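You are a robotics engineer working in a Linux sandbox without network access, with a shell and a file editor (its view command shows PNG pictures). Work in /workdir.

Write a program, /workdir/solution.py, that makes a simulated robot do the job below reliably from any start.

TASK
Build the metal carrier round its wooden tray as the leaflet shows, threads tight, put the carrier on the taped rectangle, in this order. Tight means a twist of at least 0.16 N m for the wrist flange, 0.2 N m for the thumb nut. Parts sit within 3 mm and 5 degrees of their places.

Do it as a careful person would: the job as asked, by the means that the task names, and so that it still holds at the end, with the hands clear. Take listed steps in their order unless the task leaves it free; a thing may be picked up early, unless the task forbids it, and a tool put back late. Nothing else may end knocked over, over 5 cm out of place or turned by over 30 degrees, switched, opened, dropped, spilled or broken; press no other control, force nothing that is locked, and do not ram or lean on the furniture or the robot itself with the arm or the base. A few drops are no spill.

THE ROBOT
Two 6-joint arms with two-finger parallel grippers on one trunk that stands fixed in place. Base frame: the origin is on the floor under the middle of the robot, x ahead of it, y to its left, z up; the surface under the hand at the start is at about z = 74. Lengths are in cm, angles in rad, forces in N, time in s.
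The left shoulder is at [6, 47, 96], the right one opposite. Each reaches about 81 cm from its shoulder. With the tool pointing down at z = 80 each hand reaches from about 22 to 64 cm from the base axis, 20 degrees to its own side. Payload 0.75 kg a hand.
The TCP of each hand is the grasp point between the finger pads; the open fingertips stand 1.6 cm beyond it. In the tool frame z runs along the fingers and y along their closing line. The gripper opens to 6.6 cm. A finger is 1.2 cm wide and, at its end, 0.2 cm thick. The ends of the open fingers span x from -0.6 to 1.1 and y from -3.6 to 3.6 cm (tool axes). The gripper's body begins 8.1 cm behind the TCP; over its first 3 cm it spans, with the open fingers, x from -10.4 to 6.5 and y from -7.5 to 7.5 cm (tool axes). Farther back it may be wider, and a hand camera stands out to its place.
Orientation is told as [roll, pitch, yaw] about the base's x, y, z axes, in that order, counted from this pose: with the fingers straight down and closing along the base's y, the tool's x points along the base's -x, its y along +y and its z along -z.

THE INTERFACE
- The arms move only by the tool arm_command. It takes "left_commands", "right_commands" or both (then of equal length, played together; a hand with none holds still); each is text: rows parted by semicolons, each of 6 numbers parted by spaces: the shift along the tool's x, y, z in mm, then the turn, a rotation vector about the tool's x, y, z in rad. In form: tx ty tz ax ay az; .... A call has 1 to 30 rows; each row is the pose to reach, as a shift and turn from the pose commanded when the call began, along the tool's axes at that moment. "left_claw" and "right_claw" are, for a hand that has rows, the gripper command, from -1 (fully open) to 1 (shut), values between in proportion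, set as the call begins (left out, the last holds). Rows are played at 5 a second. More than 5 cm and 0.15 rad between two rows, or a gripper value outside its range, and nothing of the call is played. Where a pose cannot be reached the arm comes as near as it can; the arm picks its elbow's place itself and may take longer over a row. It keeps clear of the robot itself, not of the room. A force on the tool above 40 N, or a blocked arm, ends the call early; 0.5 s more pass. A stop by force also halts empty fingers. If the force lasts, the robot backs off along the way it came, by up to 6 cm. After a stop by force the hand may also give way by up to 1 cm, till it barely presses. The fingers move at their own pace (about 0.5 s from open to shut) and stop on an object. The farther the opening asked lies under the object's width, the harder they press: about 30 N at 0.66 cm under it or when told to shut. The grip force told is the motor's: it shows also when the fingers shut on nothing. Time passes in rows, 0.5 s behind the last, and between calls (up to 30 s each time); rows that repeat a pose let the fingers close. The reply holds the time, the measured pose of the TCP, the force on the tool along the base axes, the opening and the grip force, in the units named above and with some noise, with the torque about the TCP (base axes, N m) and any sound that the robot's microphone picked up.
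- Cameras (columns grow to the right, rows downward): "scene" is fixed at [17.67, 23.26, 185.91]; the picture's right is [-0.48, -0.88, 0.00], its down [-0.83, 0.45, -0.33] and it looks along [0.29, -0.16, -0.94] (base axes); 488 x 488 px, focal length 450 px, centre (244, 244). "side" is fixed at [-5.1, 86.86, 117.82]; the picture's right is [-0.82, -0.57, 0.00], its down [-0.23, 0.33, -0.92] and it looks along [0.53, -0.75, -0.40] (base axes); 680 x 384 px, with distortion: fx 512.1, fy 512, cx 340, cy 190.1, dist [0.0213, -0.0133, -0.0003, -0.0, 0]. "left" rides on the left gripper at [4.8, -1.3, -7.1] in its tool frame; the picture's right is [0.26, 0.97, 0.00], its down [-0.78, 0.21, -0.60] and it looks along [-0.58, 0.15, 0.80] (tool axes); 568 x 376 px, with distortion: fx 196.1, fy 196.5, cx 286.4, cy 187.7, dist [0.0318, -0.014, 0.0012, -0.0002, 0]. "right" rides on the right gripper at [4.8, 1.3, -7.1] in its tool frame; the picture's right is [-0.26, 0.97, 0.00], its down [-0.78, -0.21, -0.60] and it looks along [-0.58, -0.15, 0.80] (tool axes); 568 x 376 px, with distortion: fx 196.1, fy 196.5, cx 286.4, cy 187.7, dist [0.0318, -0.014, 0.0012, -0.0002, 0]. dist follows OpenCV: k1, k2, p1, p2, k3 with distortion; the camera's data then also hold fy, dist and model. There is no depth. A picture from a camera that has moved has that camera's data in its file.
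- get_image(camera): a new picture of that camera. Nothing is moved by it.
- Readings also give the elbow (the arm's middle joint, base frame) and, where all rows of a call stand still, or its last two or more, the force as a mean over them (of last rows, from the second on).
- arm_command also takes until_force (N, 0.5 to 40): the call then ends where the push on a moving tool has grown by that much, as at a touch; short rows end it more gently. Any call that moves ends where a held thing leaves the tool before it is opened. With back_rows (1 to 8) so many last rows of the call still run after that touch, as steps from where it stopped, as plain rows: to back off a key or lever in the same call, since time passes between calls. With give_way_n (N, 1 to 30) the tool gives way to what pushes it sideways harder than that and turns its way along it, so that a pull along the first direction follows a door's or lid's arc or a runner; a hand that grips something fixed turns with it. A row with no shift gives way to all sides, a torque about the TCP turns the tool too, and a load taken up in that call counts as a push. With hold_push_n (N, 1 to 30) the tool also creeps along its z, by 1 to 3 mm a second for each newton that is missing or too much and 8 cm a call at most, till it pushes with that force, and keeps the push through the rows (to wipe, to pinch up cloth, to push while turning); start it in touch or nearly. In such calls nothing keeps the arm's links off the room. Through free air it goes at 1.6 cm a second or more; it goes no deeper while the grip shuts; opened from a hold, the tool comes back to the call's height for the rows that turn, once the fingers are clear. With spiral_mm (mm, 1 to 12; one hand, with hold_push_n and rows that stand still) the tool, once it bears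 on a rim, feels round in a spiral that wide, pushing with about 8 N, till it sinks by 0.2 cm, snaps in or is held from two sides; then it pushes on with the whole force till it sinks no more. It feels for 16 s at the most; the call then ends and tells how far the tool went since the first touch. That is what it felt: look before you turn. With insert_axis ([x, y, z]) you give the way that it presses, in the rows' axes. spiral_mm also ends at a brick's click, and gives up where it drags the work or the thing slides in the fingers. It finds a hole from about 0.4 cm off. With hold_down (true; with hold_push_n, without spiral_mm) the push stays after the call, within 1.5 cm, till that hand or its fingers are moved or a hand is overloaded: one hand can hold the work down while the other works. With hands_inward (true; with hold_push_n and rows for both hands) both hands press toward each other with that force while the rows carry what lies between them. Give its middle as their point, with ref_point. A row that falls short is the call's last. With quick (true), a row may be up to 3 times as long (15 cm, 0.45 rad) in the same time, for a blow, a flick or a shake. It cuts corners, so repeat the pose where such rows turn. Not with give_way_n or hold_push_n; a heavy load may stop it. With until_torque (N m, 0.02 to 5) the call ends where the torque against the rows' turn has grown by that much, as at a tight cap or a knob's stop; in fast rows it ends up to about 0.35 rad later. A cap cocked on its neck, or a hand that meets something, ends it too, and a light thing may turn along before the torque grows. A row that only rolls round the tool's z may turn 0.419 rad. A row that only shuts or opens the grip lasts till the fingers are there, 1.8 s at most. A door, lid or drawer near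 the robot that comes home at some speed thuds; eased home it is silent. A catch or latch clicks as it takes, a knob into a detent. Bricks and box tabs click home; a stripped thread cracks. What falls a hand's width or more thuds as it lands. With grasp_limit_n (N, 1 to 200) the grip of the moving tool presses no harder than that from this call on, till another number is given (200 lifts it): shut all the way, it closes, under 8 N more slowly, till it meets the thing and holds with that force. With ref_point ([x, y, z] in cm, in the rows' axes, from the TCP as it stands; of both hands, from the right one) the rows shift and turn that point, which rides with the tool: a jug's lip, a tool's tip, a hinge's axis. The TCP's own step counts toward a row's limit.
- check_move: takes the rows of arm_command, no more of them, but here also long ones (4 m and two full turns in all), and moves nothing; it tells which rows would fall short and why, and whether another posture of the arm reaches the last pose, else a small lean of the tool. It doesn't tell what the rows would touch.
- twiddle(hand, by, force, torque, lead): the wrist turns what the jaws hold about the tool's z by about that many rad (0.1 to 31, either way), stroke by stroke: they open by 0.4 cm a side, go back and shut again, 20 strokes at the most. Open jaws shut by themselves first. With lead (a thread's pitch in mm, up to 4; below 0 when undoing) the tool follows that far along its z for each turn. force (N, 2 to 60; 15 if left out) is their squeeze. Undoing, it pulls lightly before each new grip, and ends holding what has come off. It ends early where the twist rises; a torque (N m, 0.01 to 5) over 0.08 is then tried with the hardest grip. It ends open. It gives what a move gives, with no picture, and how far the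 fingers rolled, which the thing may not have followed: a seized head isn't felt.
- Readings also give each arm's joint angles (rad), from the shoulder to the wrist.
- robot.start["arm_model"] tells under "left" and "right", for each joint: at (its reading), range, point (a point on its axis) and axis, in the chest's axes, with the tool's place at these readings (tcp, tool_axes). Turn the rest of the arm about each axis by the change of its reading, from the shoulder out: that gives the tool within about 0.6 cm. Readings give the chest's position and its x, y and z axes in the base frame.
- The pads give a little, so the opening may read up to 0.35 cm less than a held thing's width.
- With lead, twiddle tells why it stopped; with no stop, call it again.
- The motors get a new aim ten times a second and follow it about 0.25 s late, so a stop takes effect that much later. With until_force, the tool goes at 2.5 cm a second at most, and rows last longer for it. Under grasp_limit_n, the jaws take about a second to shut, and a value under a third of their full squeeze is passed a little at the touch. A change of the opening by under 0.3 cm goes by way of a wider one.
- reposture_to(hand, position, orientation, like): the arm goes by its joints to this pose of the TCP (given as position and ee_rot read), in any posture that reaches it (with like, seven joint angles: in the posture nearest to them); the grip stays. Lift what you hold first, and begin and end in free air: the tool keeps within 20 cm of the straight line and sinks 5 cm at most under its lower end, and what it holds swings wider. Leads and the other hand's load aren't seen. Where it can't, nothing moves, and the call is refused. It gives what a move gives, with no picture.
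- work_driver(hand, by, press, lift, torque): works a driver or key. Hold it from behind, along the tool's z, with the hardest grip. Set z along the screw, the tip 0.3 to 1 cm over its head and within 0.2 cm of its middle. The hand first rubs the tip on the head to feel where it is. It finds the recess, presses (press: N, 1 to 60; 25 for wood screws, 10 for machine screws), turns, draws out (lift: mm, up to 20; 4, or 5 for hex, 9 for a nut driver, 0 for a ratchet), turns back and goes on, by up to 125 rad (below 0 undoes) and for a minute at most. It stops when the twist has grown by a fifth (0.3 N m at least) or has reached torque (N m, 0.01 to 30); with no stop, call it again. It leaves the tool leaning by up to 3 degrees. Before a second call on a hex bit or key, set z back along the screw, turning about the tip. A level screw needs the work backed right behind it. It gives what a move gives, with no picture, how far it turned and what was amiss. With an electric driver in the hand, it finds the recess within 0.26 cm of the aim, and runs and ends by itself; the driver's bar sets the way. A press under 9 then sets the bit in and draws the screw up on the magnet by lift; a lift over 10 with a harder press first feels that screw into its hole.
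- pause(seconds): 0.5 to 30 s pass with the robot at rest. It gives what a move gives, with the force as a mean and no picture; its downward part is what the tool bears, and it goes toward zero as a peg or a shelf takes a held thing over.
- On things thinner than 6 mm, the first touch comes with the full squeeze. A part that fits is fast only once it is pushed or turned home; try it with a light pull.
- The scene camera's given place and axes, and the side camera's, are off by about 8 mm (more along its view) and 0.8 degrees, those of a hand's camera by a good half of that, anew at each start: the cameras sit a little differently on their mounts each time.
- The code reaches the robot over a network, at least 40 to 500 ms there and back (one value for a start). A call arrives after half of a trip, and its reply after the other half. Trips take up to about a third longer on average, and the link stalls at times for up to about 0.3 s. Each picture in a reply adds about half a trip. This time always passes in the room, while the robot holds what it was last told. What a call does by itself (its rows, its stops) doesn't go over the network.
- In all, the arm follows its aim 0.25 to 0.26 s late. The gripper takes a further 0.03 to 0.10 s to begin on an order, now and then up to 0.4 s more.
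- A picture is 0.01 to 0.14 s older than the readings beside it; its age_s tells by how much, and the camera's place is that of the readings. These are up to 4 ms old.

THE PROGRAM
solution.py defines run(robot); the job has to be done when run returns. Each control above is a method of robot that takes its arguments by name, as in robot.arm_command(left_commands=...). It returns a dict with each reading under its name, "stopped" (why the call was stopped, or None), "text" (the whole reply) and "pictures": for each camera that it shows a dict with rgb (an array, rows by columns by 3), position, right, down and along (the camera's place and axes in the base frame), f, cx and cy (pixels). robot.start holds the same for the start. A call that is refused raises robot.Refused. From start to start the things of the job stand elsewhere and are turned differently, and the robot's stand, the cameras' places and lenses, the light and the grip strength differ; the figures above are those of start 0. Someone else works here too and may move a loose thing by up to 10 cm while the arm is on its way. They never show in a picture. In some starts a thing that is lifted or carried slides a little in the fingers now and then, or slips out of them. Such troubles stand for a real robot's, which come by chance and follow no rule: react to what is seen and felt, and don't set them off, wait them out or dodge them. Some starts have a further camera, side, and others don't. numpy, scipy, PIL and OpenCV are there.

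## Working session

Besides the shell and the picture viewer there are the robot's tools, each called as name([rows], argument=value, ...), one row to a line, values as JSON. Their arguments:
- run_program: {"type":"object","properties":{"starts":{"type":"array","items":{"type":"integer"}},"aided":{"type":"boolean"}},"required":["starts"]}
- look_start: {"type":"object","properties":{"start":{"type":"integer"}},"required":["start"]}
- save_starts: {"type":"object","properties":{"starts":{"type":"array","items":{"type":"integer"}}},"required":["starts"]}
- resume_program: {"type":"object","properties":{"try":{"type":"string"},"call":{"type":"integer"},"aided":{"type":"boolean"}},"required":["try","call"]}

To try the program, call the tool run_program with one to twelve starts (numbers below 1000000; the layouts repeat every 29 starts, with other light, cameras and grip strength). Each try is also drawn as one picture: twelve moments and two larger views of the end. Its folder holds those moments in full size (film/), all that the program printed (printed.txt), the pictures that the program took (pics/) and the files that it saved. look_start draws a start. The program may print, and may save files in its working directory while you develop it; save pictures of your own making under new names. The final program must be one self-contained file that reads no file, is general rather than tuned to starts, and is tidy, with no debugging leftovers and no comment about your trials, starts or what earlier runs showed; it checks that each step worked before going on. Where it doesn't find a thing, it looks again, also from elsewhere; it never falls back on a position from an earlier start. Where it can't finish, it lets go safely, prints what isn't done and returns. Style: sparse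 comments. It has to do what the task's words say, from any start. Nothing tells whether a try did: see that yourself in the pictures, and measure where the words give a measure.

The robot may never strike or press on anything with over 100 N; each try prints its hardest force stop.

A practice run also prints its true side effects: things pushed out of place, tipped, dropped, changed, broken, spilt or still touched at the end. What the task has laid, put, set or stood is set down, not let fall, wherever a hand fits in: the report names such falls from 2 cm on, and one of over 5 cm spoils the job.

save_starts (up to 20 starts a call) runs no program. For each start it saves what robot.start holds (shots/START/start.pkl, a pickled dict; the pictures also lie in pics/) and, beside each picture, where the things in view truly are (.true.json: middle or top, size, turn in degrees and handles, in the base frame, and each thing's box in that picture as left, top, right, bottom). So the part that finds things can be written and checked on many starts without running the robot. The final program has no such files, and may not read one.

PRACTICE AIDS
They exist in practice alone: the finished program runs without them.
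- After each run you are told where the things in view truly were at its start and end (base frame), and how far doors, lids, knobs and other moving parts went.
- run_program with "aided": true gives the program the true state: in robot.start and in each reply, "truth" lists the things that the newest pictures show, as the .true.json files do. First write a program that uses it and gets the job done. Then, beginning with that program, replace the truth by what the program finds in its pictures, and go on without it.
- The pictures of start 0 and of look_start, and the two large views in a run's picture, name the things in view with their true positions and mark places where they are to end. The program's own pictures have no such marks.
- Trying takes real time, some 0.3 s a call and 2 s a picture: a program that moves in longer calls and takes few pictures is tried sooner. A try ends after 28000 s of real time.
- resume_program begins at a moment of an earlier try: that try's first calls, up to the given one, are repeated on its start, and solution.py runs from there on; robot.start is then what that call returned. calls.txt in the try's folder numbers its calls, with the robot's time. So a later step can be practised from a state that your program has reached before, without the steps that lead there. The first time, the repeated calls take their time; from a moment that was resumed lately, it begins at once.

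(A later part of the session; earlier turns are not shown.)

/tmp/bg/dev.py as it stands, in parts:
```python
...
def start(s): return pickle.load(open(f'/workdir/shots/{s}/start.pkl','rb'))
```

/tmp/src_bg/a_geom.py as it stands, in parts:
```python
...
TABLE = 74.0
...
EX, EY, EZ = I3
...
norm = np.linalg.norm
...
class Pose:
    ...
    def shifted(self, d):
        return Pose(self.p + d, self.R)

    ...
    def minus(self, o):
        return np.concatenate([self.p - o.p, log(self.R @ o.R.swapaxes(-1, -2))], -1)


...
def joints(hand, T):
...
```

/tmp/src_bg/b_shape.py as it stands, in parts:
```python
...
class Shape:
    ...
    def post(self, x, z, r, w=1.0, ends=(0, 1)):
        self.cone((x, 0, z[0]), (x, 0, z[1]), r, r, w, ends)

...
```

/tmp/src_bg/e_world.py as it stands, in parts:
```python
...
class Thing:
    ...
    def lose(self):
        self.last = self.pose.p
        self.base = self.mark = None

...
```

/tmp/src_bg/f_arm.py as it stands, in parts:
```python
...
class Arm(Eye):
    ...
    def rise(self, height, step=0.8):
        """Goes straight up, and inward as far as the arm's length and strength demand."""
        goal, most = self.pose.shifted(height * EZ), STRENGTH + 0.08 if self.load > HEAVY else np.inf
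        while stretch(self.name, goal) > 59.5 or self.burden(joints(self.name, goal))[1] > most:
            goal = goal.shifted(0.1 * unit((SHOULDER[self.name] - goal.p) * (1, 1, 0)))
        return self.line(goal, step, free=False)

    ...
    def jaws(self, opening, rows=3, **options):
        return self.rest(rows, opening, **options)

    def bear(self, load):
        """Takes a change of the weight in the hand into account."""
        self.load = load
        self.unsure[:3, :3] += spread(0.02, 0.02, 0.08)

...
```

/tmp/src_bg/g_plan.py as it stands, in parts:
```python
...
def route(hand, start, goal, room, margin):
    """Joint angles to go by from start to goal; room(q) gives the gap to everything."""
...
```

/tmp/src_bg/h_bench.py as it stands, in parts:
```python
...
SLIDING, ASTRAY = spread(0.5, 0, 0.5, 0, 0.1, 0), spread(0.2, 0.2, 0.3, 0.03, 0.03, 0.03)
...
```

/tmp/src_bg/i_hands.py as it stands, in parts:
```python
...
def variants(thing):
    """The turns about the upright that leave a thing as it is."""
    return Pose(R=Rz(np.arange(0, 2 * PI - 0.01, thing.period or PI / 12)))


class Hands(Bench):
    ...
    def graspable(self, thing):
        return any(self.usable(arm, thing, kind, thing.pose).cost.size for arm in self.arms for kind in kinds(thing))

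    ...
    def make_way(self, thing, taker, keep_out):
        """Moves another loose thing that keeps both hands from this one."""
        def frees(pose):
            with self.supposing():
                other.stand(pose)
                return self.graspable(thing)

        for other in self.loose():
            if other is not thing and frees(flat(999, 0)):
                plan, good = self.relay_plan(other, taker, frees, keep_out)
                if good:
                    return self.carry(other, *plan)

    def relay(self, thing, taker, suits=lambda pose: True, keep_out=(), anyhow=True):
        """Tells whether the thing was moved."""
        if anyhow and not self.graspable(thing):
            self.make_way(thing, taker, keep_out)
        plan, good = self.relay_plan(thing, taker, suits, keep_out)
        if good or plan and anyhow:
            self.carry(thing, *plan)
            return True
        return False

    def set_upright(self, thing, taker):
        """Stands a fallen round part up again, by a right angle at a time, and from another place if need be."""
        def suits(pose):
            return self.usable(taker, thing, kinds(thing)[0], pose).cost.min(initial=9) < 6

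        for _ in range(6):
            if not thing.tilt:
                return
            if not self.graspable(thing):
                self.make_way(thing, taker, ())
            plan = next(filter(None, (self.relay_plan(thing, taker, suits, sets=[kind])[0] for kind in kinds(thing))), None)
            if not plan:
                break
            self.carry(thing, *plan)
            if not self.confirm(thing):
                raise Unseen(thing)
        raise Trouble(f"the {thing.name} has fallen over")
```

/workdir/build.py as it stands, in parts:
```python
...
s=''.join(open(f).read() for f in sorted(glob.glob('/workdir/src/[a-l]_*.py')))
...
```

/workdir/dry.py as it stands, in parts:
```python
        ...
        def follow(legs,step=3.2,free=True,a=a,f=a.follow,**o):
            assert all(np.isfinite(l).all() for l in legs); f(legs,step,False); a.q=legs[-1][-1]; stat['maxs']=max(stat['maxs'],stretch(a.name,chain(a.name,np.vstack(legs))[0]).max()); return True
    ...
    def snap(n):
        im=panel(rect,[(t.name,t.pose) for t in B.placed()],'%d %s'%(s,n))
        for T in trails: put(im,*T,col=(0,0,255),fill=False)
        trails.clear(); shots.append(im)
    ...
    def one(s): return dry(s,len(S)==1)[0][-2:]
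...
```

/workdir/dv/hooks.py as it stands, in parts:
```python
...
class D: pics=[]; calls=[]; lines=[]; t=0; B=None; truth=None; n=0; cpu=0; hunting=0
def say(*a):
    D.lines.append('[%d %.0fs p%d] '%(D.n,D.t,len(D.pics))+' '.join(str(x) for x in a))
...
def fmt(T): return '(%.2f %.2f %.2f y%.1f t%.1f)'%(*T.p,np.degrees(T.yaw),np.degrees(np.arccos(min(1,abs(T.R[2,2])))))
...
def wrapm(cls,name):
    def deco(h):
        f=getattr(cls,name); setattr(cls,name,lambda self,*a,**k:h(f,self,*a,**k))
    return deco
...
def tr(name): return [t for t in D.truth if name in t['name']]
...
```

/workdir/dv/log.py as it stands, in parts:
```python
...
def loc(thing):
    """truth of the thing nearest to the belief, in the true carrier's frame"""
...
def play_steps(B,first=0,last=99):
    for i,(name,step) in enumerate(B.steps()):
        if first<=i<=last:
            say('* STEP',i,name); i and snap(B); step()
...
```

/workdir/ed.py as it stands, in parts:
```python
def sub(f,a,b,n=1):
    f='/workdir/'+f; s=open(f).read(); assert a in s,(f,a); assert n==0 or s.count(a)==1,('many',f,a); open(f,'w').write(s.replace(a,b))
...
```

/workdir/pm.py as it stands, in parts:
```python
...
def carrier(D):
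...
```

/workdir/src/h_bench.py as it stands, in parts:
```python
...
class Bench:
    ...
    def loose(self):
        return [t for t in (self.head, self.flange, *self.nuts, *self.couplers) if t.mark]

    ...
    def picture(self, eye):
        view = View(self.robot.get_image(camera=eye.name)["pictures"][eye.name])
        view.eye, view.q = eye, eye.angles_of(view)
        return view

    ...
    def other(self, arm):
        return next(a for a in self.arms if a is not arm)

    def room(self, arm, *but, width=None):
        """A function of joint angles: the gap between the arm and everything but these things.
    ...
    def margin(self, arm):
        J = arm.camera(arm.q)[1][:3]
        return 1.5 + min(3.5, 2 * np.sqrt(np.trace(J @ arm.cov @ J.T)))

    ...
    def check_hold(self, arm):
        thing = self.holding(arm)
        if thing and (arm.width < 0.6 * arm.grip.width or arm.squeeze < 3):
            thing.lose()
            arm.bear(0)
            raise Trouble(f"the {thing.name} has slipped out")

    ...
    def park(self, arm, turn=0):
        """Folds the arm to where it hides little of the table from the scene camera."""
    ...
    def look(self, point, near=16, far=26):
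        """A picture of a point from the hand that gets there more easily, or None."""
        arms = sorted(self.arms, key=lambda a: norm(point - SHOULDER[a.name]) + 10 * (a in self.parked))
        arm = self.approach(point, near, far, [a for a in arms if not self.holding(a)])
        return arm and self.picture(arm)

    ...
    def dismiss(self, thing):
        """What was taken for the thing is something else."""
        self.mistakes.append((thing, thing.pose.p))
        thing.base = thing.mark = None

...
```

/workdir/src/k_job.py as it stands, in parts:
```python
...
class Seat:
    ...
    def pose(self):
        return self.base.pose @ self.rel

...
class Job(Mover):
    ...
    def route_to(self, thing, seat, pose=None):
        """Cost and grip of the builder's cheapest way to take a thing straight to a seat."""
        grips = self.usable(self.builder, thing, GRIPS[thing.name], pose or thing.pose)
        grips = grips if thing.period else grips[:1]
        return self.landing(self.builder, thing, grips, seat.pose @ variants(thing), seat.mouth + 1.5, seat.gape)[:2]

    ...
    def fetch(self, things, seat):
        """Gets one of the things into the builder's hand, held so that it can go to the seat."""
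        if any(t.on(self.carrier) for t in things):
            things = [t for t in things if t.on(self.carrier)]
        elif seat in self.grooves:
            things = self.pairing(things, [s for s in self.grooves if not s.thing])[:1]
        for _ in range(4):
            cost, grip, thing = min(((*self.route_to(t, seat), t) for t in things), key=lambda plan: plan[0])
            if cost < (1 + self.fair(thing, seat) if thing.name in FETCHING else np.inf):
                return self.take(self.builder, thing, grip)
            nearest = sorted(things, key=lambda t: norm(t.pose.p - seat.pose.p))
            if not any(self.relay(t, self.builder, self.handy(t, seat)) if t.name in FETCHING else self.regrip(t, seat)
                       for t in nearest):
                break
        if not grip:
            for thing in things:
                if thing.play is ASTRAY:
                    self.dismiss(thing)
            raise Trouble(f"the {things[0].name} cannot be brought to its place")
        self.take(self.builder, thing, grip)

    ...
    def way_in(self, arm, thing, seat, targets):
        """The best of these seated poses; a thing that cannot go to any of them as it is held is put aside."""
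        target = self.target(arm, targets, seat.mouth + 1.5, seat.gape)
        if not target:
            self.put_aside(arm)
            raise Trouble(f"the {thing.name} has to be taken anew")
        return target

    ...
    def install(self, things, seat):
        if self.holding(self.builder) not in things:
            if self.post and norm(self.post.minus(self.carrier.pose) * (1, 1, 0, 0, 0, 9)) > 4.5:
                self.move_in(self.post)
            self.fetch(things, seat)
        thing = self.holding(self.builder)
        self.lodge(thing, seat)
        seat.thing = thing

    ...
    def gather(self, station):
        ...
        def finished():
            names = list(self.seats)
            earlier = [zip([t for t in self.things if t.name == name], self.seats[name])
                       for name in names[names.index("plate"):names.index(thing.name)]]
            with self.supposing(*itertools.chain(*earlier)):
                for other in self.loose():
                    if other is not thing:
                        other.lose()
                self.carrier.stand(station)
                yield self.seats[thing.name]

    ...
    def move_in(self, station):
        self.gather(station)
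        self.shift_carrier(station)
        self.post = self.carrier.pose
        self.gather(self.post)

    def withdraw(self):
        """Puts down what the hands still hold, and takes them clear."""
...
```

```bash
cd /workdir; cat > p_.py <<'E'
from ed import *
K='src/k_job.py'
sub(K,'''                if thing.play is ASTRAY:
                    self.dismiss(thing)
''','''                if thing.play is ASTRAY:
                    self.make_way(thing, self.builder, ())
                    self.dismiss(thing)
''')
sub(K,'''            if self.post and norm(self.post.minus(self.carrier.pose) * (1, 1, 0, 0, 0, 9)) > 4.5:
                self.move_in(self.post)
''','''            moved = self.post and norm(self.post.minus(self.carrier.pose) * (1, 1, 0, 0, 0, 9)) > 4.5
            if moved and not any(t.play is ASTRAY and self.route_to(t, seat)[1] for t in things):
                self.move_in(self.post)
''')
I='src/i_hands.py'
sub(I,'''        for other in self.loose():
            if other is not thing and frees''','''        for other in self.loose() * (not self.graspable(thing)):
            if other is not thing and frees''')
sub(I,'''        if anyhow and not self.graspable(thing):
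            self.make_way''','''        if anyhow:
            self.make_way''')
sub(I,'''            if not self.graspable(thing):
                self.make_way(thing, taker, ())
''','''            self.make_way(thing, taker, ())
''')
sub(I,'''"""Moves another loose thing that keeps both hands from this one."""''','''"""If another loose thing keeps both hands from this one, moves it."""''')
E
python p_.py; cat > dv/e10.py <<'E'
def rec(B,trouble,f=Job.recover):
    D.cpu+=1
    if D.cpu>16 or D.t>1500: say('* TROUBLE',trouble); raise RuntimeError('stop')
    f(B,trouble)
Job.recover=rec
def main(robot):
    B=Job(robot); D.B=B; rs=np.random.default_rng(int(abs(robot.start['pictures']['scene']['position'][0])*1000)); left={'cartridge':[1,0,1,0,1,0,0],'plate':[[1],[0,1]][rs.integers(2)]}
    lodge=Job.lodge
    def lodge2(B,thing,seat):
        arm=B.builder
        if left.get(thing.name) and thing.origin is not None and seat.base in(B.tray,B.carrier) and left[thing.name].pop(0):
            target=B.way_in(arm,thing,seat,seat.pose@variants(thing)); goal=(target@thing.rel.inv).shifted((seat.mouth+2.3)*EZ)
            B.park(B.other(arm)); q=np.vstack(route(arm.name,arm.angles,joints(arm.name,goal),B.room(arm),B.margin(arm)))
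            n=max(2,int(len(q)*rs.uniform(-.15,1))); arm.follow([q[:n]],2.4); say('* DROP',thing.name,fmt(thing.pose),n,len(q))
            arm.jaws(arm.grip.gape+.5,4); arm.jaws(0,4); B.picture(B.scene); say('* LIES',[(x['centre'],x.get('yaw'),x.get('tilt')) for x in tr(thing.name)])
            if thing.name=='plate':
                thing.lose(); arm.bear(0); arm.rise(3); arm.jaws(2.2); snap(B)
                c=min([np.array(x['centre']) for x in tr('plate')],key=lambda c:c[2])
                for i in range(5): B.look(np.r_[c[:2]+3*rs.normal(size=2),TABLE],24,34)
                B.park(arm); B.picture(B.scene); raise RuntimeError('stop')
            B.check_hold(arm)
        lodge(B,thing,seat)
    Job.lodge=lodge2
    try: play_steps(B,0,5); B.withdraw(); say('* END',B.undone)
    finally: snap(B)
E
cat >> dv/log.py <<'E'
@wrapm(Job,'loaded')
def _(f,B):
    n=len(D.pics); r=f(B); say('* loaded',r,len(D.pics)-n,[loc(s.thing) for s in B.grooves if s.thing]); return r
E
pkill -f dry.py; grep -c . dry_syn2.txt;  grep -a "!\|FAIL\|Error" dry_syn2.txt | sed -E 's/ [LR]:(cart|plat)[^ ]*//g' | cut -c1-420; python dry.py 9 10 15 4 | cut -c1-400; python build.py e10
```

```text
53
1083 cpu 33 t 1179 maxs 58.2 | L:tray/30(2) | L:coup/-15(0) R:carr/15(1) | S2(39,11,-116) | | R:head/15(1) L:head/51(15) L:head(0) | R:nut/15(0) L:nut/-40(1) L:nut(0) R:nut(0) L:nut/-40(1) L:nut(0) | L:flan/-30(1) L:flan(0) | L:coup(0) R:coup/35(2) R:coup/15(1) R:coup/15(0) R:coup/15(1) !the coupler cannot be brought to its place R:coup/15(0) R:coup/15(1) R:coup/15(0) R:coup/15(1) !the coupler cannot be brought to it
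10 cpu 13 t 795 maxs 58.4 | L:nut/-15(0) R:carr/15(1) | L:tray/15(0) | L:coup(0) L:nut/15(0) R:carr(1) | S2(40,17,63) L:cart(0) L:cart(0) L:cart/-15(0) L:cart(0) L:cart(0) | L:plat(1) L:plat/-15(3) | R:head/15(0) L:head/-30(1) | L:nut(0) R:nut/35(1) L:nut(1) | L:flan/41(2) L:flan(0) | L:coup(0) L:coup/-30(1) L:coup(0) | R:carr/30(2) |
9 cpu 23 t 824 maxs 59.1 | L:tray/-45(2) | R:carr(1) | S2(46,13,-133) L:cart(0) L:cart(0) L:cart/-15(0) L:cart(0) L:cart/15(0) | L:plat/-15(1) L:plat/-30(4) | R:head/-30(1) L:head/51(18) L:head(0) | L:nut/15(0) L:nut(0) R:nut(0) L:nut/25(1) L:nut(0) | L:flan/35(2) L:flan(0) | L:coup/-51(4) L:coup(0) R:coup/41(2) L:coup(5) | R:carr(1) |
4 cpu 8 t 677 maxs 58.1 | L:tray(0) | L:carr(1) | S2(44,26,-91) L:cart(0) L:cart(0) L:cart/-15(0) L:cart(0) L:cart(0) | L:plat/15(1) L:plat/45(5) | L:head/15(0) | L:nut/-30(1) L:nut(0) R:nut/-15(0) L:nut(0) | L:flan/35(1) L:flan(0) | L:coup(2) R:coup/-30(1) L:coup(0) | R:carr(5) |
15 cpu 20 t 830 maxs 59.2 | R:flan/15(0) R:nut/25(0) R:carr/-15(1) | L:tray/30(1) | L:flan(0) L:nut(0) R:carr/15(1) | S2(40,7,-137) L:cart/-15(0) L:cart(0) L:cart/-15(0) L:cart(0) L:cart(0) | L:plat/-15(1) L:plat/-30(2) | R:head(0) L:head/51(21) L:head(0) | L:nut(0) R:nut/15(0) L:nut/-40(2) L:nut(0) | L:flan(0) | L:coup(1) L:coup/-48(4) L:coup(0) | R:carr/30(3) |
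3062 lines
```

```bash
cd /workdir && wc -l src/*.py && cat dv/e10.py && cat dv/e8.py
```

```text
   178 src/a_geom.py
   129 src/b_shape.py
   254 src/c_parts.py
   224 src/d_vision.py
   153 src/e_world.py
   241 src/f_arm.py
    91 src/g_plan.py
   488 src/h_bench.py
   305 src/i_hands.py
   201 src/j_carrier.py
   592 src/k_job.py
    13 src/l_run.py
  2869 total
def rec(B,trouble,f=Job.recover):
    D.cpu+=1
    if D.cpu>16 or D.t>1500: say('* TROUBLE',trouble); raise RuntimeError('stop')
    f(B,trouble)
Job.recover=rec
def main(robot):
    B=Job(robot); D.B=B; rs=np.random.default_rng(int(abs(robot.start['pictures']['scene']['position'][0])*1000)); left={'cartridge':[1,0,1,0,1,0,0],'plate':[[1],[0,1]][rs.integers(2)]}
    lodge=Job.lodge
    def lodge2(B,thing,seat):
        arm=B.builder
        if left.get(thing.name) and thing.origin is not None and seat.base in(B.tray,B.carrier) and left[thing.name].pop(0):
            target=B.way_in(arm,thing,seat,seat.pose@variants(thing)); goal=(target@thing.rel.inv).shifted((seat.mouth+2.3)*EZ)
            B.park(B.other(arm)); q=np.vstack(route(arm.name,arm.angles,joints(arm.name,goal),B.room(arm),B.margin(arm)))
            n=max(2,int(len(q)*rs.uniform(-.15,1))); arm.follow([q[:n]],2.4); say('* DROP',thing.name,fmt(thing.pose),n,len(q))
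            arm.jaws(arm.grip.gape+.5,4); arm.jaws(0,4); B.picture(B.scene); say('* LIES',[(x['centre'],x.get('yaw'),x.get('tilt')) for x in tr(thing.name)])
            if thing.name=='plate':
                thing.lose(); arm.bear(0); arm.rise(3); arm.jaws(2.2); snap(B)
                c=min([np.array(x['centre']) for x in tr('plate')],key=lambda c:c[2])
                for i in range(5): B.look(np.r_[c[:2]+3*rs.normal(size=2),TABLE],24,34)
                B.park(arm); B.picture(B.scene); raise RuntimeError('stop')
            B.check_hold(arm)
        lodge(B,thing,seat)
    Job.lodge=lodge2
    try: play_steps(B,0,5); B.withdraw(); say('* END',B.undone)
    finally: snap(B)
def rec(B,trouble,f=Job.recover):
    D.cpu+=1
    if D.cpu>12 or D.t>2700: say('* TROUBLE',trouble); raise RuntimeError('stop')
    f(B,trouble)
Job.recover=rec
def main(robot):
    B=Job(robot); D.B=B
    try: play_steps(B); B.withdraw(); say('* END',B.undone)
    finally: snap(B)
```

```bash
cd /workdir && cat src/k_job.py src/l_run.py
```

```text
# ---------------------------------------------------------------- the job

TOP = FRAME + 15.0
HOVER, STROKE, LEAD, WRIST_FRICTION = 0.7, 2.85, 0.1, 0.055
SEARCH = np.r_[[(0, 0, 0)] * 2, circle((0, 0, 0), 0.11, 5)[[0, 2, 4, 1, 3]], circle((0, 0, 0), 0.2, 5)[[0, 2, 4, 1, 3]]]
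SEATED = spread(0.1, 0.1, 0.03, 0.002, 0.002, 0.01)


class Seat:
    """The place of a part on its base.

    The part first meets something at the height of the mouth and slides down to that of the floor, which is seen to
    within slack. Its points have to be brought within so much of their places, or else it is swayed by so much along x
    and y. The other hand's camera watches from that try on. The fingers open to gape. A thread has to take that twist.
    """

    def __init__(self, base, at, mouth, points, within, gape, yaw=0.0, play=SEATED, floor=0.0, slack=0.3,
                 sway=(0.25, 0.25), watched=None, twist=0.0):
        self.base, self.rel, self.mouth, self.floor, self.slack = base, Pose(at, Rz(yaw)), mouth, floor, slack
        self.points, self.within, self.sway, self.gape = np.array(points, float), within, sway, gape
        self.play, self.watched, self.twist, self.thing = play, watched, twist, None

    @property
    def pose(self):
        return self.base.pose @ self.rel

    def nearest(self, thing, pose):
        """The seated pose that is nearest to a pose of the thing."""
        rel = self.pose.inv @ pose
        if thing.name == "cartridge":
            return self.pose @ Pose(R=Rx(np.arctan2(rel.R[2, 1], rel.R[2, 2])))
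        return self.pose @ Pose(R=Rz(rel.yaw - (wrap(rel.yaw, thing.period) if thing.period else 0)))

    def miss(self, thing):
        """How a thing lies off the seat, in the seat's axes."""
        return both(self.pose.R.T) @ thing.pose.minus(self.nearest(thing, thing.pose))

    def holds(self, thing):
        miss = self.miss(thing)
        return np.abs(miss[:2]).max() < 0.6 and -0.6 < miss[2] < self.floor + self.slack and norm(miss[3:]) < 0.065

    def adopt(self, thing, play):
        """Lets a thing ride on the base where it is, turned by its symmetry to match the seat."""
        thing.ride(self.base, self.base.pose.inv @ thing.pose @ self.nearest(thing, thing.pose).inv @ self.pose, play)


class Job(Mover):
    def __init__(self, robot):
        super().__init__(robot)
        self.builder, self.witness, self.post, self.undone = self.left, [], None, []
        carrier, head = self.carrier, self.head
        axis, ends, feet = [(0, 0, 0)], [(-6.8, 0, 0), (6.8, 0, 0)], [(0, -6, 0), (0, 6, 0)]
        self.tray_seat = Seat(carrier, (0, 0, FRAME), 2.2, oblong(7.3, 6, 0), 0.08, 1.2, sway=(0.5, 0.4), watched=0)
        self.grooves = [Seat(self.tray, (0, PITCH * (i - 2), 1.35), 1.85, ends, 0.09,
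                             2.8 if i % 4 else 2.3, PI * i, IN_GROOVE, 0, 0.5, (0.4, 0.2), 1) for i in range(5)]
        self.slots = [Seat(carrier, (s * SLOT, 0, FRAME), 2.3, feet, 0.08, 1.4, sway=None,
                           play=spread(0.04, 0.08, 0.03, 0.003, 0.02, 0.005), watched=0) for s in SIDES]
        self.head_seat = Seat(carrier, (0, 0, TOP), ROD_TOP - TOP, [(-ROD, 0, 0), (ROD, 0, 0)], 0.06, 5.2, sway=(0.4, 0.4),
                              play=spread(0.03, 0.03, 0.04, 0.01, 0.003, 0.003), watched=0)
        self.rods = [Seat(head, (s * ROD, 0, 0.78), ROD_TOP - TOP - 0.78, axis, 0.05, 3.3, floor=0.6, twist=0.2) for s in SIDES]
        self.stud = Seat(head, (0, 0, 3.26), 1.34, axis, 0.05, 5.2, floor=0.55, twist=0.16)
        self.nipples = [Seat(head, (s * NIPPLE, 0, 3.16), 1.14, axis, 0.05, 2.6, floor=0.45) for s in SIDES]
        self.seats = {"tray": [self.tray_seat], "cartridge": self.grooves, "plate": self.slots, "head": [self.head_seat],
                      "nut": self.rods, "flange": [self.stud], "coupler": self.nipples}
        self.nests = {"cartridge": [Seat(self.pad, t.home.p, 0.75, ends, 0.15, 2.8, yaw, IN_GROOVE, 0, 0.5)
                                    for t in self.cartridges for yaw in ENDS],
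                      "plate": [Seat(self.rack, t.home.p, 1.8, feet, 0.08, 1.4, sway=None, watched=0) for t in self.plates]}
        self.nooks += [(name, s.base, s.rel.shifted(s.floor * EZ)) for name in self.seats for s in self.seats[name]]

    def prepare(self):
        self.survey()
        for arm in self.arms:
            self.calibrate(arm, 6)
        for thing in self.missing():
            self.find(thing)
        self.builder = min(self.arms, key=lambda arm: norm(self.pad.pose.p - SHOULDER[arm.name]))
        for thing in self.loose():
            seen = any(s.mark is thing.mark and s.eye is not self.scene and s.share > 0.8 for s in self.sightings)
            if not seen and not self.confirm(thing):
                self.dismiss(thing)
                self.find(thing)
        self.find_tips()

    def find_tips(self):
        """Sees which way each cartridge points."""
        unsure = [t for t in self.cartridges if t.base is self.pad]
        for _ in range(5):
            view = self.look(self.pad.pose.p + EZ, 22, 30)
            if view and self.spot(view, self.pad):
                for thing in list(unsure):
                    play = turned(thing.play, self.pad.pose.R)
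                    fits = [self.fit(view, thing, pose, 2 * play) for pose in thing.pose @ Pose(R=Rz(ENDS))]
                    worse, better = sorted(fits, key=lambda fit: fit.score)
                    if better.part > 0.6 and better.score > max(0.95, worse.score + 0.15):
                        thing.ride(self.pad, thing.home @ Pose(R=Rz(ENDS[fits.index(better)])), thing.play)
                        unsure.remove(thing)
            if not unsure:
                return
        raise Trouble("the cartridges are not made out")

    def route_to(self, thing, seat, pose=None):
        """Cost and grip of the builder's cheapest way to take a thing straight to a seat."""
        grips = self.usable(self.builder, thing, GRIPS[thing.name], pose or thing.pose)
        grips = grips if thing.period else grips[:1]
        return self.landing(self.builder, thing, grips, seat.pose @ variants(thing), seat.mouth + 1.5, seat.gape)[:2]

    def pairing(self, things, seats):
        """The things in the order of the seats that they go to most easily."""
        costs = np.array([[min(self.route_to(t, seat)[0], 99 - 5 * i) for t in things] for i, seat in enumerate(seats)])
        return [things[i] for i in linear_sum_assignment(costs)[1]]

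    def fair(self, thing, seat):
        """The cost below which a way to a seat is not worth bettering."""
        grips = GRIPS[thing.name] if thing.period else GRIPS[thing.name][:1]
        return max(6, 3 + self.landing(self.builder, thing, grips, seat.pose @ variants(thing), seat.mouth + 1.5, seat.gape)[0])

    def handy(self, thing, seat):
        """A test of poses: whether the builder could easily take the thing from there to the seat."""
        fair = self.fair(thing, seat)
        return lambda pose: self.route_to(thing, seat, pose)[0] < fair

    def free_nests(self, thing):
        """The empty places of a thing's holder, those farthest from the side plates first."""
        others = [t.pose.p for t in self.placed(thing) if t.name == thing.name]
        nests = [nest for nest in self.nests.get(thing.name, ()) if all(norm(p - nest.pose.p) > 1.5 for p in others)]
        return sorted(nests, key=lambda nest: -norm(nest.pose.p - self.rack.pose.p))

    def regrip(self, thing, seat):
        """Moves a thing within its holder to where it can be taken better; tells whether it could."""
        for nest in self.free_nests(thing):
            grip = self.route_to(thing, nest)[1]
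            if grip and self.route_to(thing, seat, nest.pose)[1]:
                self.take(self.builder, thing, grip)
                self.lodge(thing, nest)
                return True
        return False

    def fetch(self, things, seat):
        """Gets one of the things into the builder's hand, held so that it can go to the seat."""
        if any(t.on(self.carrier) for t in things):
            things = [t for t in things if t.on(self.carrier)]
        elif seat in self.grooves:
            things = self.pairing(things, [s for s in self.grooves if not s.thing])[:1]
        for _ in range(4):
            cost, grip, thing = min(((*self.route_to(t, seat), t) for t in things), key=lambda plan: plan[0])
            if cost < (1 + self.fair(thing, seat) if thing.name in FETCHING else np.inf):
                return self.take(self.builder, thing, grip)
            nearest = sorted(things, key=lambda t: norm(t.pose.p - seat.pose.p))
            if not any(self.relay(t, self.builder, self.handy(t, seat)) if t.name in FETCHING else self.regrip(t, seat)
                       for t in nearest):
                break
        if not grip:
            for thing in things:
                if thing.play is ASTRAY:
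                    self.make_way(thing, self.builder, ())
                    self.dismiss(thing)
            raise Trouble(f"the {things[0].name} cannot be brought to its place")
        self.take(self.builder, thing, grip)

    def target(self, arm, targets, height, gape):
        """That of the targets to which the hand gets what it holds best, or None."""
        thing, grip = self.holding(arm), copy.copy(arm.grip)
        grip.held = thing.rel.inv
        for gap in (-0.03, -0.45):
            k = self.landing(arm, thing, grip[None], targets, height, gape, gap)[2]
            if k is not None:
                return targets[k]
        return None

    def put_aside(self, arm, anyhow=False):
        """Puts what the hand holds back into its holder, or on the table near by."""
        thing = self.holding(arm)
        for nest in self.free_nests(thing) * (not anyhow):
            if self.target(arm, nest.pose @ variants(thing), nest.mouth + 1.5, nest.gape):
                return self.lodge(thing, nest)
        if anyhow or thing.name not in self.nests:
            spots = self.free_spots(thing).shifted(0.95 * (thing in self.cartridges) * EZ)
            spots = spots[np.argsort(norm(spots.p - thing.pose.p, axis=1))[:400]][:, None] @ variants(thing)
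            target = self.target(arm, Pose(spots.p.reshape(-1, 3), spots.R.reshape(-1, 3, 3)), 2.5, arm.grip.gape)
            if target:
                return self.set_down(arm, target)
        raise Trouble(f"there is no place to put the {thing.name} down")

    def way_in(self, arm, thing, seat, targets):
        """The best of these seated poses; a thing that cannot go to any of them as it is held is put aside."""
        target = self.target(arm, targets, seat.mouth + 1.5, seat.gape)
        if not target:
            self.put_aside(arm)
            raise Trouble(f"the {thing.name} has to be taken anew")
        return target

    def watch(self, arm, thing):
        """Brings the other hand's camera to where it sees what this hand's own tells least."""
        def rate(sights):
            in_line = np.maximum(0.5 - np.abs(unit(sights) @ arm.pose.R[:, 1]), 0)
            return 50 * (unit(sights)[:, 2] - 0.6) ** 2 + (25 if upright else 8) * in_line + 0.3 * norm(sights, axis=1)

        upright, other = thing in self.plates, self.other(arm)
        other.jaws(OPEN, 2)
        self.witness = [other] * bool(self.approach(thing.pose.p + 3 * upright * EZ, 22, 38, [other], 1.0, rate))

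    def sight(self, arm, thing, seat):
        """The tool's pose with the thing seated, by what the cameras show of both."""
        self.check_hold(arm)
        self.measure([self.picture(eye) for eye in self.witness + [arm]], thing, seat.base)
        return seat.nearest(thing, thing.pose) @ thing.rel.inv

    def align(self, arm, thing, seat):
        """Brings a thing near the mouth of its seat; gives the tool's pose with the thing seated."""
        for _ in range(4):
            goal = self.sight(arm, thing, seat)
            self.way_in(arm, thing, seat, seat.nearest(thing, thing.pose)[None])
            over, points = goal.shifted((seat.mouth + HOVER) * EZ), thing.rel(seat.points)
            miss = over(points) - arm.pose(points)
            if np.abs(miss).max() < 0.65:
                break
            if miss[:, 2].max() > 0.3:
                arm.rise(miss[:, 2].max() + 0.2)
            arm.line(over.shifted(0.2 * EZ), 0.6)
        return goal

    def feel(self, arm, thing, seat):
        """Sways a thing to and fro through its place under a light push."""
        t = np.linspace(0, 1, 31)[1:, None]
        bearing = PI * t + rng.uniform(0, PI)
        path = np.sin(6 * PI * t) * np.c_[np.cos(bearing), np.sin(bearing)]
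        path = (path * seat.sway) @ seat.pose.R[:, :2].T
        down = thing.pose.p - arm.pose(-WRIST * EZ)
        arm.press(3)
        arm.sway(np.cross(down, path) / (down @ down))

    def lower(self, arm, thing, seat, goal):
        """Goes down by short stages, feeling round where it is held up; tells whether it got to the floor."""
        def height():
            return (arm.pose @ thing.rel).p[2] - (goal @ thing.rel).p[2]

        patience = 2 if thing.period else 1
        for _ in range(16):
            before = height()
            arm.line(goal.shifted(max(before - 0.75, seat.floor - 0.3) * EZ), 0.3, free=False)
            if arm.snapped or height() < seat.floor + seat.slack - 0.02 - 0.1 * (height() < before - 0.1):
                return True
            if height() > before - 0.2:
                if not patience:
                    return False
                patience -= 1
                if seat.sway:
                    self.feel(arm, thing, seat)
        return False

    def click(self, arm, seat):
        """Pushes a coupler on, harder each time; once it is heard to latch, the fingers open under a light push."""
        for force in (5, 8, 11):
            if not arm.snapped:
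                arm.press(force)
        if arm.snapped:
            arm.press(1)
            arm.play(arm.aim.shifted(np.zeros((4, 3))), seat.gape)
            if not arm.snapped:
                arm.jaws(0, 4)
        return arm.snapped

    def aim(self, arm, thing, seat, offset):
        """Holds a thing right over the mouth of its seat; gives the tool's pose with the thing seated."""
        for _ in range(1 + 2 * len(self.witness)):
            goal, points = self.align(arm, thing, seat).shifted(offset), thing.rel(seat.points)
            before = arm.pose(points)
            arm.settle(goal.shifted((seat.mouth - 0.1) * EZ), points, seat.within, 0.2, 10, HOVER, 0.015)
            if np.abs(arm.pose(points) - before).max() < 0.25:
                break
        return goal

    def insert(self, arm, thing, seat):
        """Dips a thing into the mouth of its seat, again and again round it if need be, and lowers it."""
        for i, offset in enumerate(SEARCH):
            if i == seat.watched:
                self.watch(arm, thing)
            arm.snapped = False
            goal = self.aim(arm, thing, seat, offset)
< truncated lines 282-289 >
... seat.holds(thing):
                        return
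            arm.rise(goal.p[2] + seat.mouth + HOVER + 0.2 - arm.pose.p[2], 0.5)
        raise Trouble(f"the {thing.name} does not go into its place")

    def inspect(self, thing, seat):
        """Makes sure that a thing that has been let go sits right, looking from elsewhere if it does not seem to."""
        views = [self.picture(eye) for eye in self.witness + [self.builder]]
        for more in (True, True, False):
            try:
                self.measure(views, thing)
                if seat.holds(thing):
                    return
            except Unseen:
                if not more:
                    raise
            if more:
                thing.rel = thing.home
                views = list(filter(None, [self.look(thing.pose.p + EZ, 14 + thing.radius, 22 + thing.radius)])) or views
        raise Trouble(f"the {thing.name} does not sit right")

    def lodge(self, thing, seat):
        """Puts the thing that the builder holds into a seat, and sees that it is there."""
        arm, self.witness = self.builder, []
        target = self.way_in(arm, thing, seat, seat.pose @ variants(thing))
        self.travel(arm, (target @ thing.rel.inv).shifted((seat.mouth + 2.3) * EZ))
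        self.insert(arm, thing, seat)
        if thing in self.plates:
            arm.settle(seat.nearest(thing, thing.pose) @ thing.rel.inv, within=0.08, height=0.5, lean=0.03)
        seat.adopt(thing, 4 * SEATED + seat.play + spread(0, 0, 0.3 * seat.floor, 0, 0, 0))
        self.let_go(arm, seat.gape, arm.grip.above + 1)
        if seat in self.nipples and not arm.snapped:
            raise Trouble("the coupler has come unlatched")
        self.inspect(thing, seat)
        thing.home, thing.play = seat.rel.shifted(seat.floor * bool(seat.twist) * EZ), seat.play

    def install(self, things, seat):
        if self.holding(self.builder) not in things:
            moved = self.post and norm(self.post.minus(self.carrier.pose) * (1, 1, 0, 0, 0, 9)) > 4.5
            if moved and not any(t.play is ASTRAY and self.route_to(t, seat)[1] for t in things):
                self.move_in(self.post)
            self.fetch(things, seat)
        thing = self.holding(self.builder)
        self.lodge(thing, seat)
        seat.thing = thing

    def poise(self, seat, spun, aside=0.0):
        """Brings the open fingers round a screwed part, with the wrist rolled so far and the part aside of its axis."""
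        arm, thing, grips = self.builder, seat.thing, GRIPS[seat.thing.name][:]
        grips.gape, grips.pad, grips.pose = seat.gape, grips.pad + aside * EX, grips.pose @ Pose(-aside * EX)
        rolls = SIGN[arm.name] * (joints(arm.name, thing.pose @ grips.pose)[:, 5] - arm.x[5])
        grip = grips[np.argmin(np.abs(rolls - spun))]
        self.come_to(arm, thing, grip)
        return grip

    def unhand(self, seat, grip):
        """Lets go of a screwed part; twisting the flange may have turned the whole carrier."""
        self.let_go(self.builder, seat.gape, grip.above + 1)
        if seat is self.stud:
            self.carrier.stand(self.carrier.pose, 0.4, 0.2)
            self.confirm(self.carrier)

    def screw(self, seat, gap=-1.0, back=0.0):
        """Runs a part down its thread stroke by stroke, till that gap is left or it is snug, and turns it back so far."""
        arm, thing = self.builder, seat.thing
        last, pace = (0.3, 0.21) if seat is self.stud else (0.15, 0.28)
        thing.play = seat.play + spread(0, 0, 0.1, 0, 0, 0)
        grip = self.poise(seat, 0.15 - STROKE)
        for _ in range(13):
            arm.jaws(0, 4)
            start, height = arm.spun, thing.home.p[2] - seat.rel.p[2]
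            if abs(arm.width - grip.width) > 0.3:
                break
            angle = min(STROKE - start, 2 * PI * max(height - gap, 0) / LEAD)
            snug = not arm.roll(angle, 0.4 if height > last else pace, until_torque=0.12) or arm.twist > 0.19
            drop = LEAD * (arm.spun - start) / (2 * PI)
            thing.rel = thing.home = thing.home.shifted(-min(height, drop) * EZ)
            if snug and back:
                if arm.spun - back < -STROKE:
                    arm.jaws(seat.gape)
                    arm.roll(back)
                    arm.jaws(0, 4)
                arm.roll(-back)
            if snug or height - drop < gap + 0.02:
                return self.unhand(seat, grip)
            arm.jaws(seat.gape)
            arm.roll(-STROKE - arm.spun)
            with contextlib.suppress(Unseen):
                self.measure([self.picture(arm)], thing)
            arm.settle(Pose((thing.pose @ grip.pose).p, Rz(arm.pose.yaw + PI) @ DOWN), [grip.pad], 0.12, 0.2, 4, lean=0.025)
        self.unhand(seat, grip)
        raise Trouble(f"the {thing.name} does not run down its thread")

    def wrench(self, seat):
        """Turns a snug part on by small steps, in the middle of the pads.

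        Gives the twist that it took, and whether that is ample or all that the fingers can give.
        """
        arm, felt, narrowest, done = self.builder, [0.0, 0.0], OPEN, False
        grip = self.poise(seat, -1.0, TIP[0])
        arm.jaws(0, 5)
        while len(felt) < 16 and abs(arm.width - grip.width) < 0.3 and not done:
            narrowest = min(narrowest, arm.width)
            arm.roll(0.1, 0.04, 4, TIP[0])
            felt.append(arm.twist - WRIST_FRICTION)
            done = min(felt[-2:]) > seat.twist + 0.1
            if arm.width > narrowest + 0.035 and max(felt) > 0.8 * seat.twist and not done:
                done = arm.roll(0.38, about=TIP[0])
        self.unhand(seat, grip)
        return np.sort(felt)[-2:].mean(), done

    def tighten(self, seat):
        best, wanted = 0.0, seat.twist + 0.105
        for _ in range(10):
            twist, done = self.wrench(seat)
            best, wanted = max(best, twist), wanted - 0.035 * done
            if done and best > wanted:
                break
            if twist < 0.08:
                self.screw(seat)
        self.witness, seat.floor, seat.thing.home = [], 0.05, seat.rel
        self.inspect(seat.thing, seat)
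        if best < seat.twist:
            self.undone.append(f"a {seat.thing.name} took a twist of only {best:.2f} N m")

    def fasten(self, things, seats):
        """Screws parts on. None is tightened before all are down, as one nut alone would lever the head up."""
        for seat in seats:
            self.fill(things, [seat])
            self.persist(self.screw, seat, -1.0 if seat is seats[-1] else 0.17, 0.9 * (seat is not seats[0]))
        for seat in seats[:-1]:
            self.persist(self.screw, seat)
        for seat in seats:
            self.persist(self.tighten, seat)

    def built(self, thing):
        return any(seat.thing is thing for seat in self.seats.get(thing.name, ()))

    def recover(self, trouble):
        """Frees the hands of what they do not hold, and finds again what has gone astray."""
        for arm in self.arms:
            if arm not in self.parked:
                if not self.holding(arm) and arm.width < 1.2:
                    arm.jaws(1.4)
                if self.room(arm)(arm.angles[None]) < 0.5:
                    arm.rise(2.5)
        if isinstance(trouble, Unseen):
            thing, root = trouble.thing, trouble.thing.stack[0]
            thing.last = thing.pose.p
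            if thing.base in self.arms:
                thing.play = 2 * thing.play
            elif root is self.tray or not self.confirm(root):
                root.lose()
            elif thing is not root and not self.built(thing) and not self.confirm(thing):
                thing.origin = thing.pose
                thing.lose()
        if self.carrying and self.holding(self.carrying):
            self.put_aside(self.carrying)
        self.carrying = None
        for thing in self.missing():
            self.find(thing)
        for thing in self.loose():
            self.set_upright(thing, self.builder)

    def persist(self, step, *args):
        trouble = None
        for tries_left in reversed(range(8)):
            try:
                if trouble:
                    self.recover(trouble)
                return step(*args)
            except Trouble as new:
                trouble = new
                if not tries_left or isinstance(new, Lost):
                    raise

    def fill(self, things, seats):
        for seat in seats:
            if not seat.thing:
                self.persist(self.install, [t for t in things if not self.built(t)], seat)

    def loaded(self):
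        """Tells whether each groove is seen to hold its cartridge; one that is not there is searched for."""
        shares = {seat: [] for seat in self.grooves}
        for _ in range(5):
            view = self.look(self.tray.pose.p + EZ, 19, 26)
            if view and self.spot(view, self.tray):
                for seat, seen in shares.items():
                    fit = self.fit(view, seat.thing, seat.thing.pose, 2 * turned(IN_GROOVE, seat.pose.R))
                    seen += [fit.share] * bool(fit.part > 0.4)
            if all(max(seen, default=0) > 0.75 for seen in shares.values()):
                break
        for seat, seen in shares.items():
            if len(seen) > 1 and max(seen) < 0.69:
                thing, seat.thing = seat.thing, None
                thing.lose()
                self.find(thing)
                return False
        return True

    def load(self):
        for _ in range(4):
            self.fill(self.cartridges, self.grooves)
            if self.persist(self.loaded):
                return
        raise Trouble("the tray is not seen to hold all cartridges")

    def place_for_tray(self):
        arm, seat = self.builder, self.tray_seat

        def cost(spots):
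            grips = self.usable(arm, self.tray, GRIPS["tray"], self.tray.pose)
            seats = spots[:, None] @ seat.rel @ variants(self.tray)
            return np.min([g.cost + arm.strain(seats @ g.held).min(1) for g in grips] + [np.full(len(spots.p), 99)], 0)

        if self.route_to(self.tray, seat)[0] > 8:
            self.shift_carrier(self.station(cost, lambda ease: self.route_to(self.tray, seat)[0] < 6 + 8 * ease))

    def gather(self, station):
        """Fetches early the parts that the carrier, built at that place, would cut off."""
        @contextlib.contextmanager
        def finished():
            names = list(self.seats)
            earlier = [zip([t for t in self.things if t.name == name], self.seats[name])
                       for name in names[names.index("plate"):names.index(thing.name)]]
            with self.supposing(*itertools.chain(*earlier)):
                for other in self.loose():
                    if other is not thing:
                        other.lose()
                self.carrier.stand(station)
                yield self.seats[thing.name]

        def handy(pose):
            with finished() as seats:
                return all(self.handy(thing, seat)(pose) for seat in seats)

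        def later():
            twins = [t for t in self.things if t.name == thing.name and t is not thing]
            with finished() as seats, self.supposing(*zip(twins, seats)):
                return self.relay_plan(thing, self.builder, self.handy(thing, seats[-1]))

        swept = self.swept(self.course(station, 12) or station[None])
        for thing in self.loose():
            for _ in range(3):
                plan, good = (None, True) if handy(thing.pose) else later()
                if good or not self.relay(thing, self.builder, handy, swept, not plan):
                    break

    def place_for_building(self):
        def cost(spots):
            wrists = spots(vec((-ROD, 0, TOP + 5 + WRIST), (ROD, 0, TOP + 5 + WRIST), (0, 0, TOP + 9 + WRIST)))
            reach = norm(wrists - SHOULDER[self.builder.name], axis=2)
            askew = 2 * np.abs(wrap(spots.yaw - self.tape.pose.yaw, PI))
            return np.where(reach.max(1) < 58, ((np.maximum(reach - 51, 0) / 2.5) ** 2).sum(1) + askew, np.inf)

        def suits(ease):
            if not all(any(self.route_to(t, seat)[1] for t in self.cartridges) for seat in self.grooves):
                return False
            with self.supposing():
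                for seat in self.slots:
                    cost, plate = min(((self.route_to(t, seat)[0], t) for t in self.plates if t.on(self.rack)),
                                      key=lambda plan: plan[0])
                    plate.ride(seat.base, seat.rel, seat.play)
                    if cost == np.inf:
                        return False
            here = self.carrier.pose @ Pose(R=Rz(vec(0, -0.2, 0.06) * (ease < 0.8)))
            with self.supposing(*zip(self.plates, self.slots), (self.head, self.head_seat)):
                for pose in here:
                    self.carrier.stand(pose)
                    if not self.towing(glide(pose, pose.shifted(8 * unit(self.tape.pose.p - pose.p)))):
                        return False
            return True

        self.move_in(self.station(cost, suits))

    def move_in(self, station):
        self.gather(station)
        self.shift_carrier(station)
        self.post = self.carrier.pose
        self.gather(self.post)

    def withdraw(self):
        """Puts down what the hands still hold, and takes them clear."""
        for arm in self.arms:
            for anyhow in (False, True):
                with contextlib.suppress(Trouble, self.robot.Refused):
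                    if self.holding(arm):
                        self.put_aside(arm, anyhow)
        for arm in self.arms:
            with contextlib.suppress(Trouble, self.robot.Refused):
                self.park(arm)

    def steps(self):
        return [("finding the parts", self.prepare),
                ("room for the tray", lambda: self.persist(self.place_for_tray)),
                ("the tray", lambda: self.fill([self.tray], [self.tray_seat])),
                ("room for building", lambda: self.persist(self.place_for_building)),
                ("the cartridges", self.load),
                ("the side plates", lambda: self.fill(self.plates, self.slots)),
                ("the head", lambda: self.fill([self.head], [self.head_seat])),
                ("the thumb nuts", lambda: self.fasten(self.nuts, self.rods)),
                ("the flange", lambda: self.fasten([self.flange], [self.stud])),
                ("the couplers", lambda: self.fill(self.couplers, self.nipples)),
                ("the carrier onto the rectangle", lambda: self.persist(self.deliver))]


def run(robot):
    job = Job(robot)
    steps = job.steps()
    for i, (_, step) in enumerate(steps):
        try:
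            step()
        except (Trouble, robot.Refused) as trouble:
            job.undone += [f"{', '.join(name for name, _ in steps[i:])} ({trouble})"]
            break
    job.withdraw()
    print("Not done: " + "; ".join(job.undone) if job.undone else "The carrier is built and stands on the rectangle.")
```

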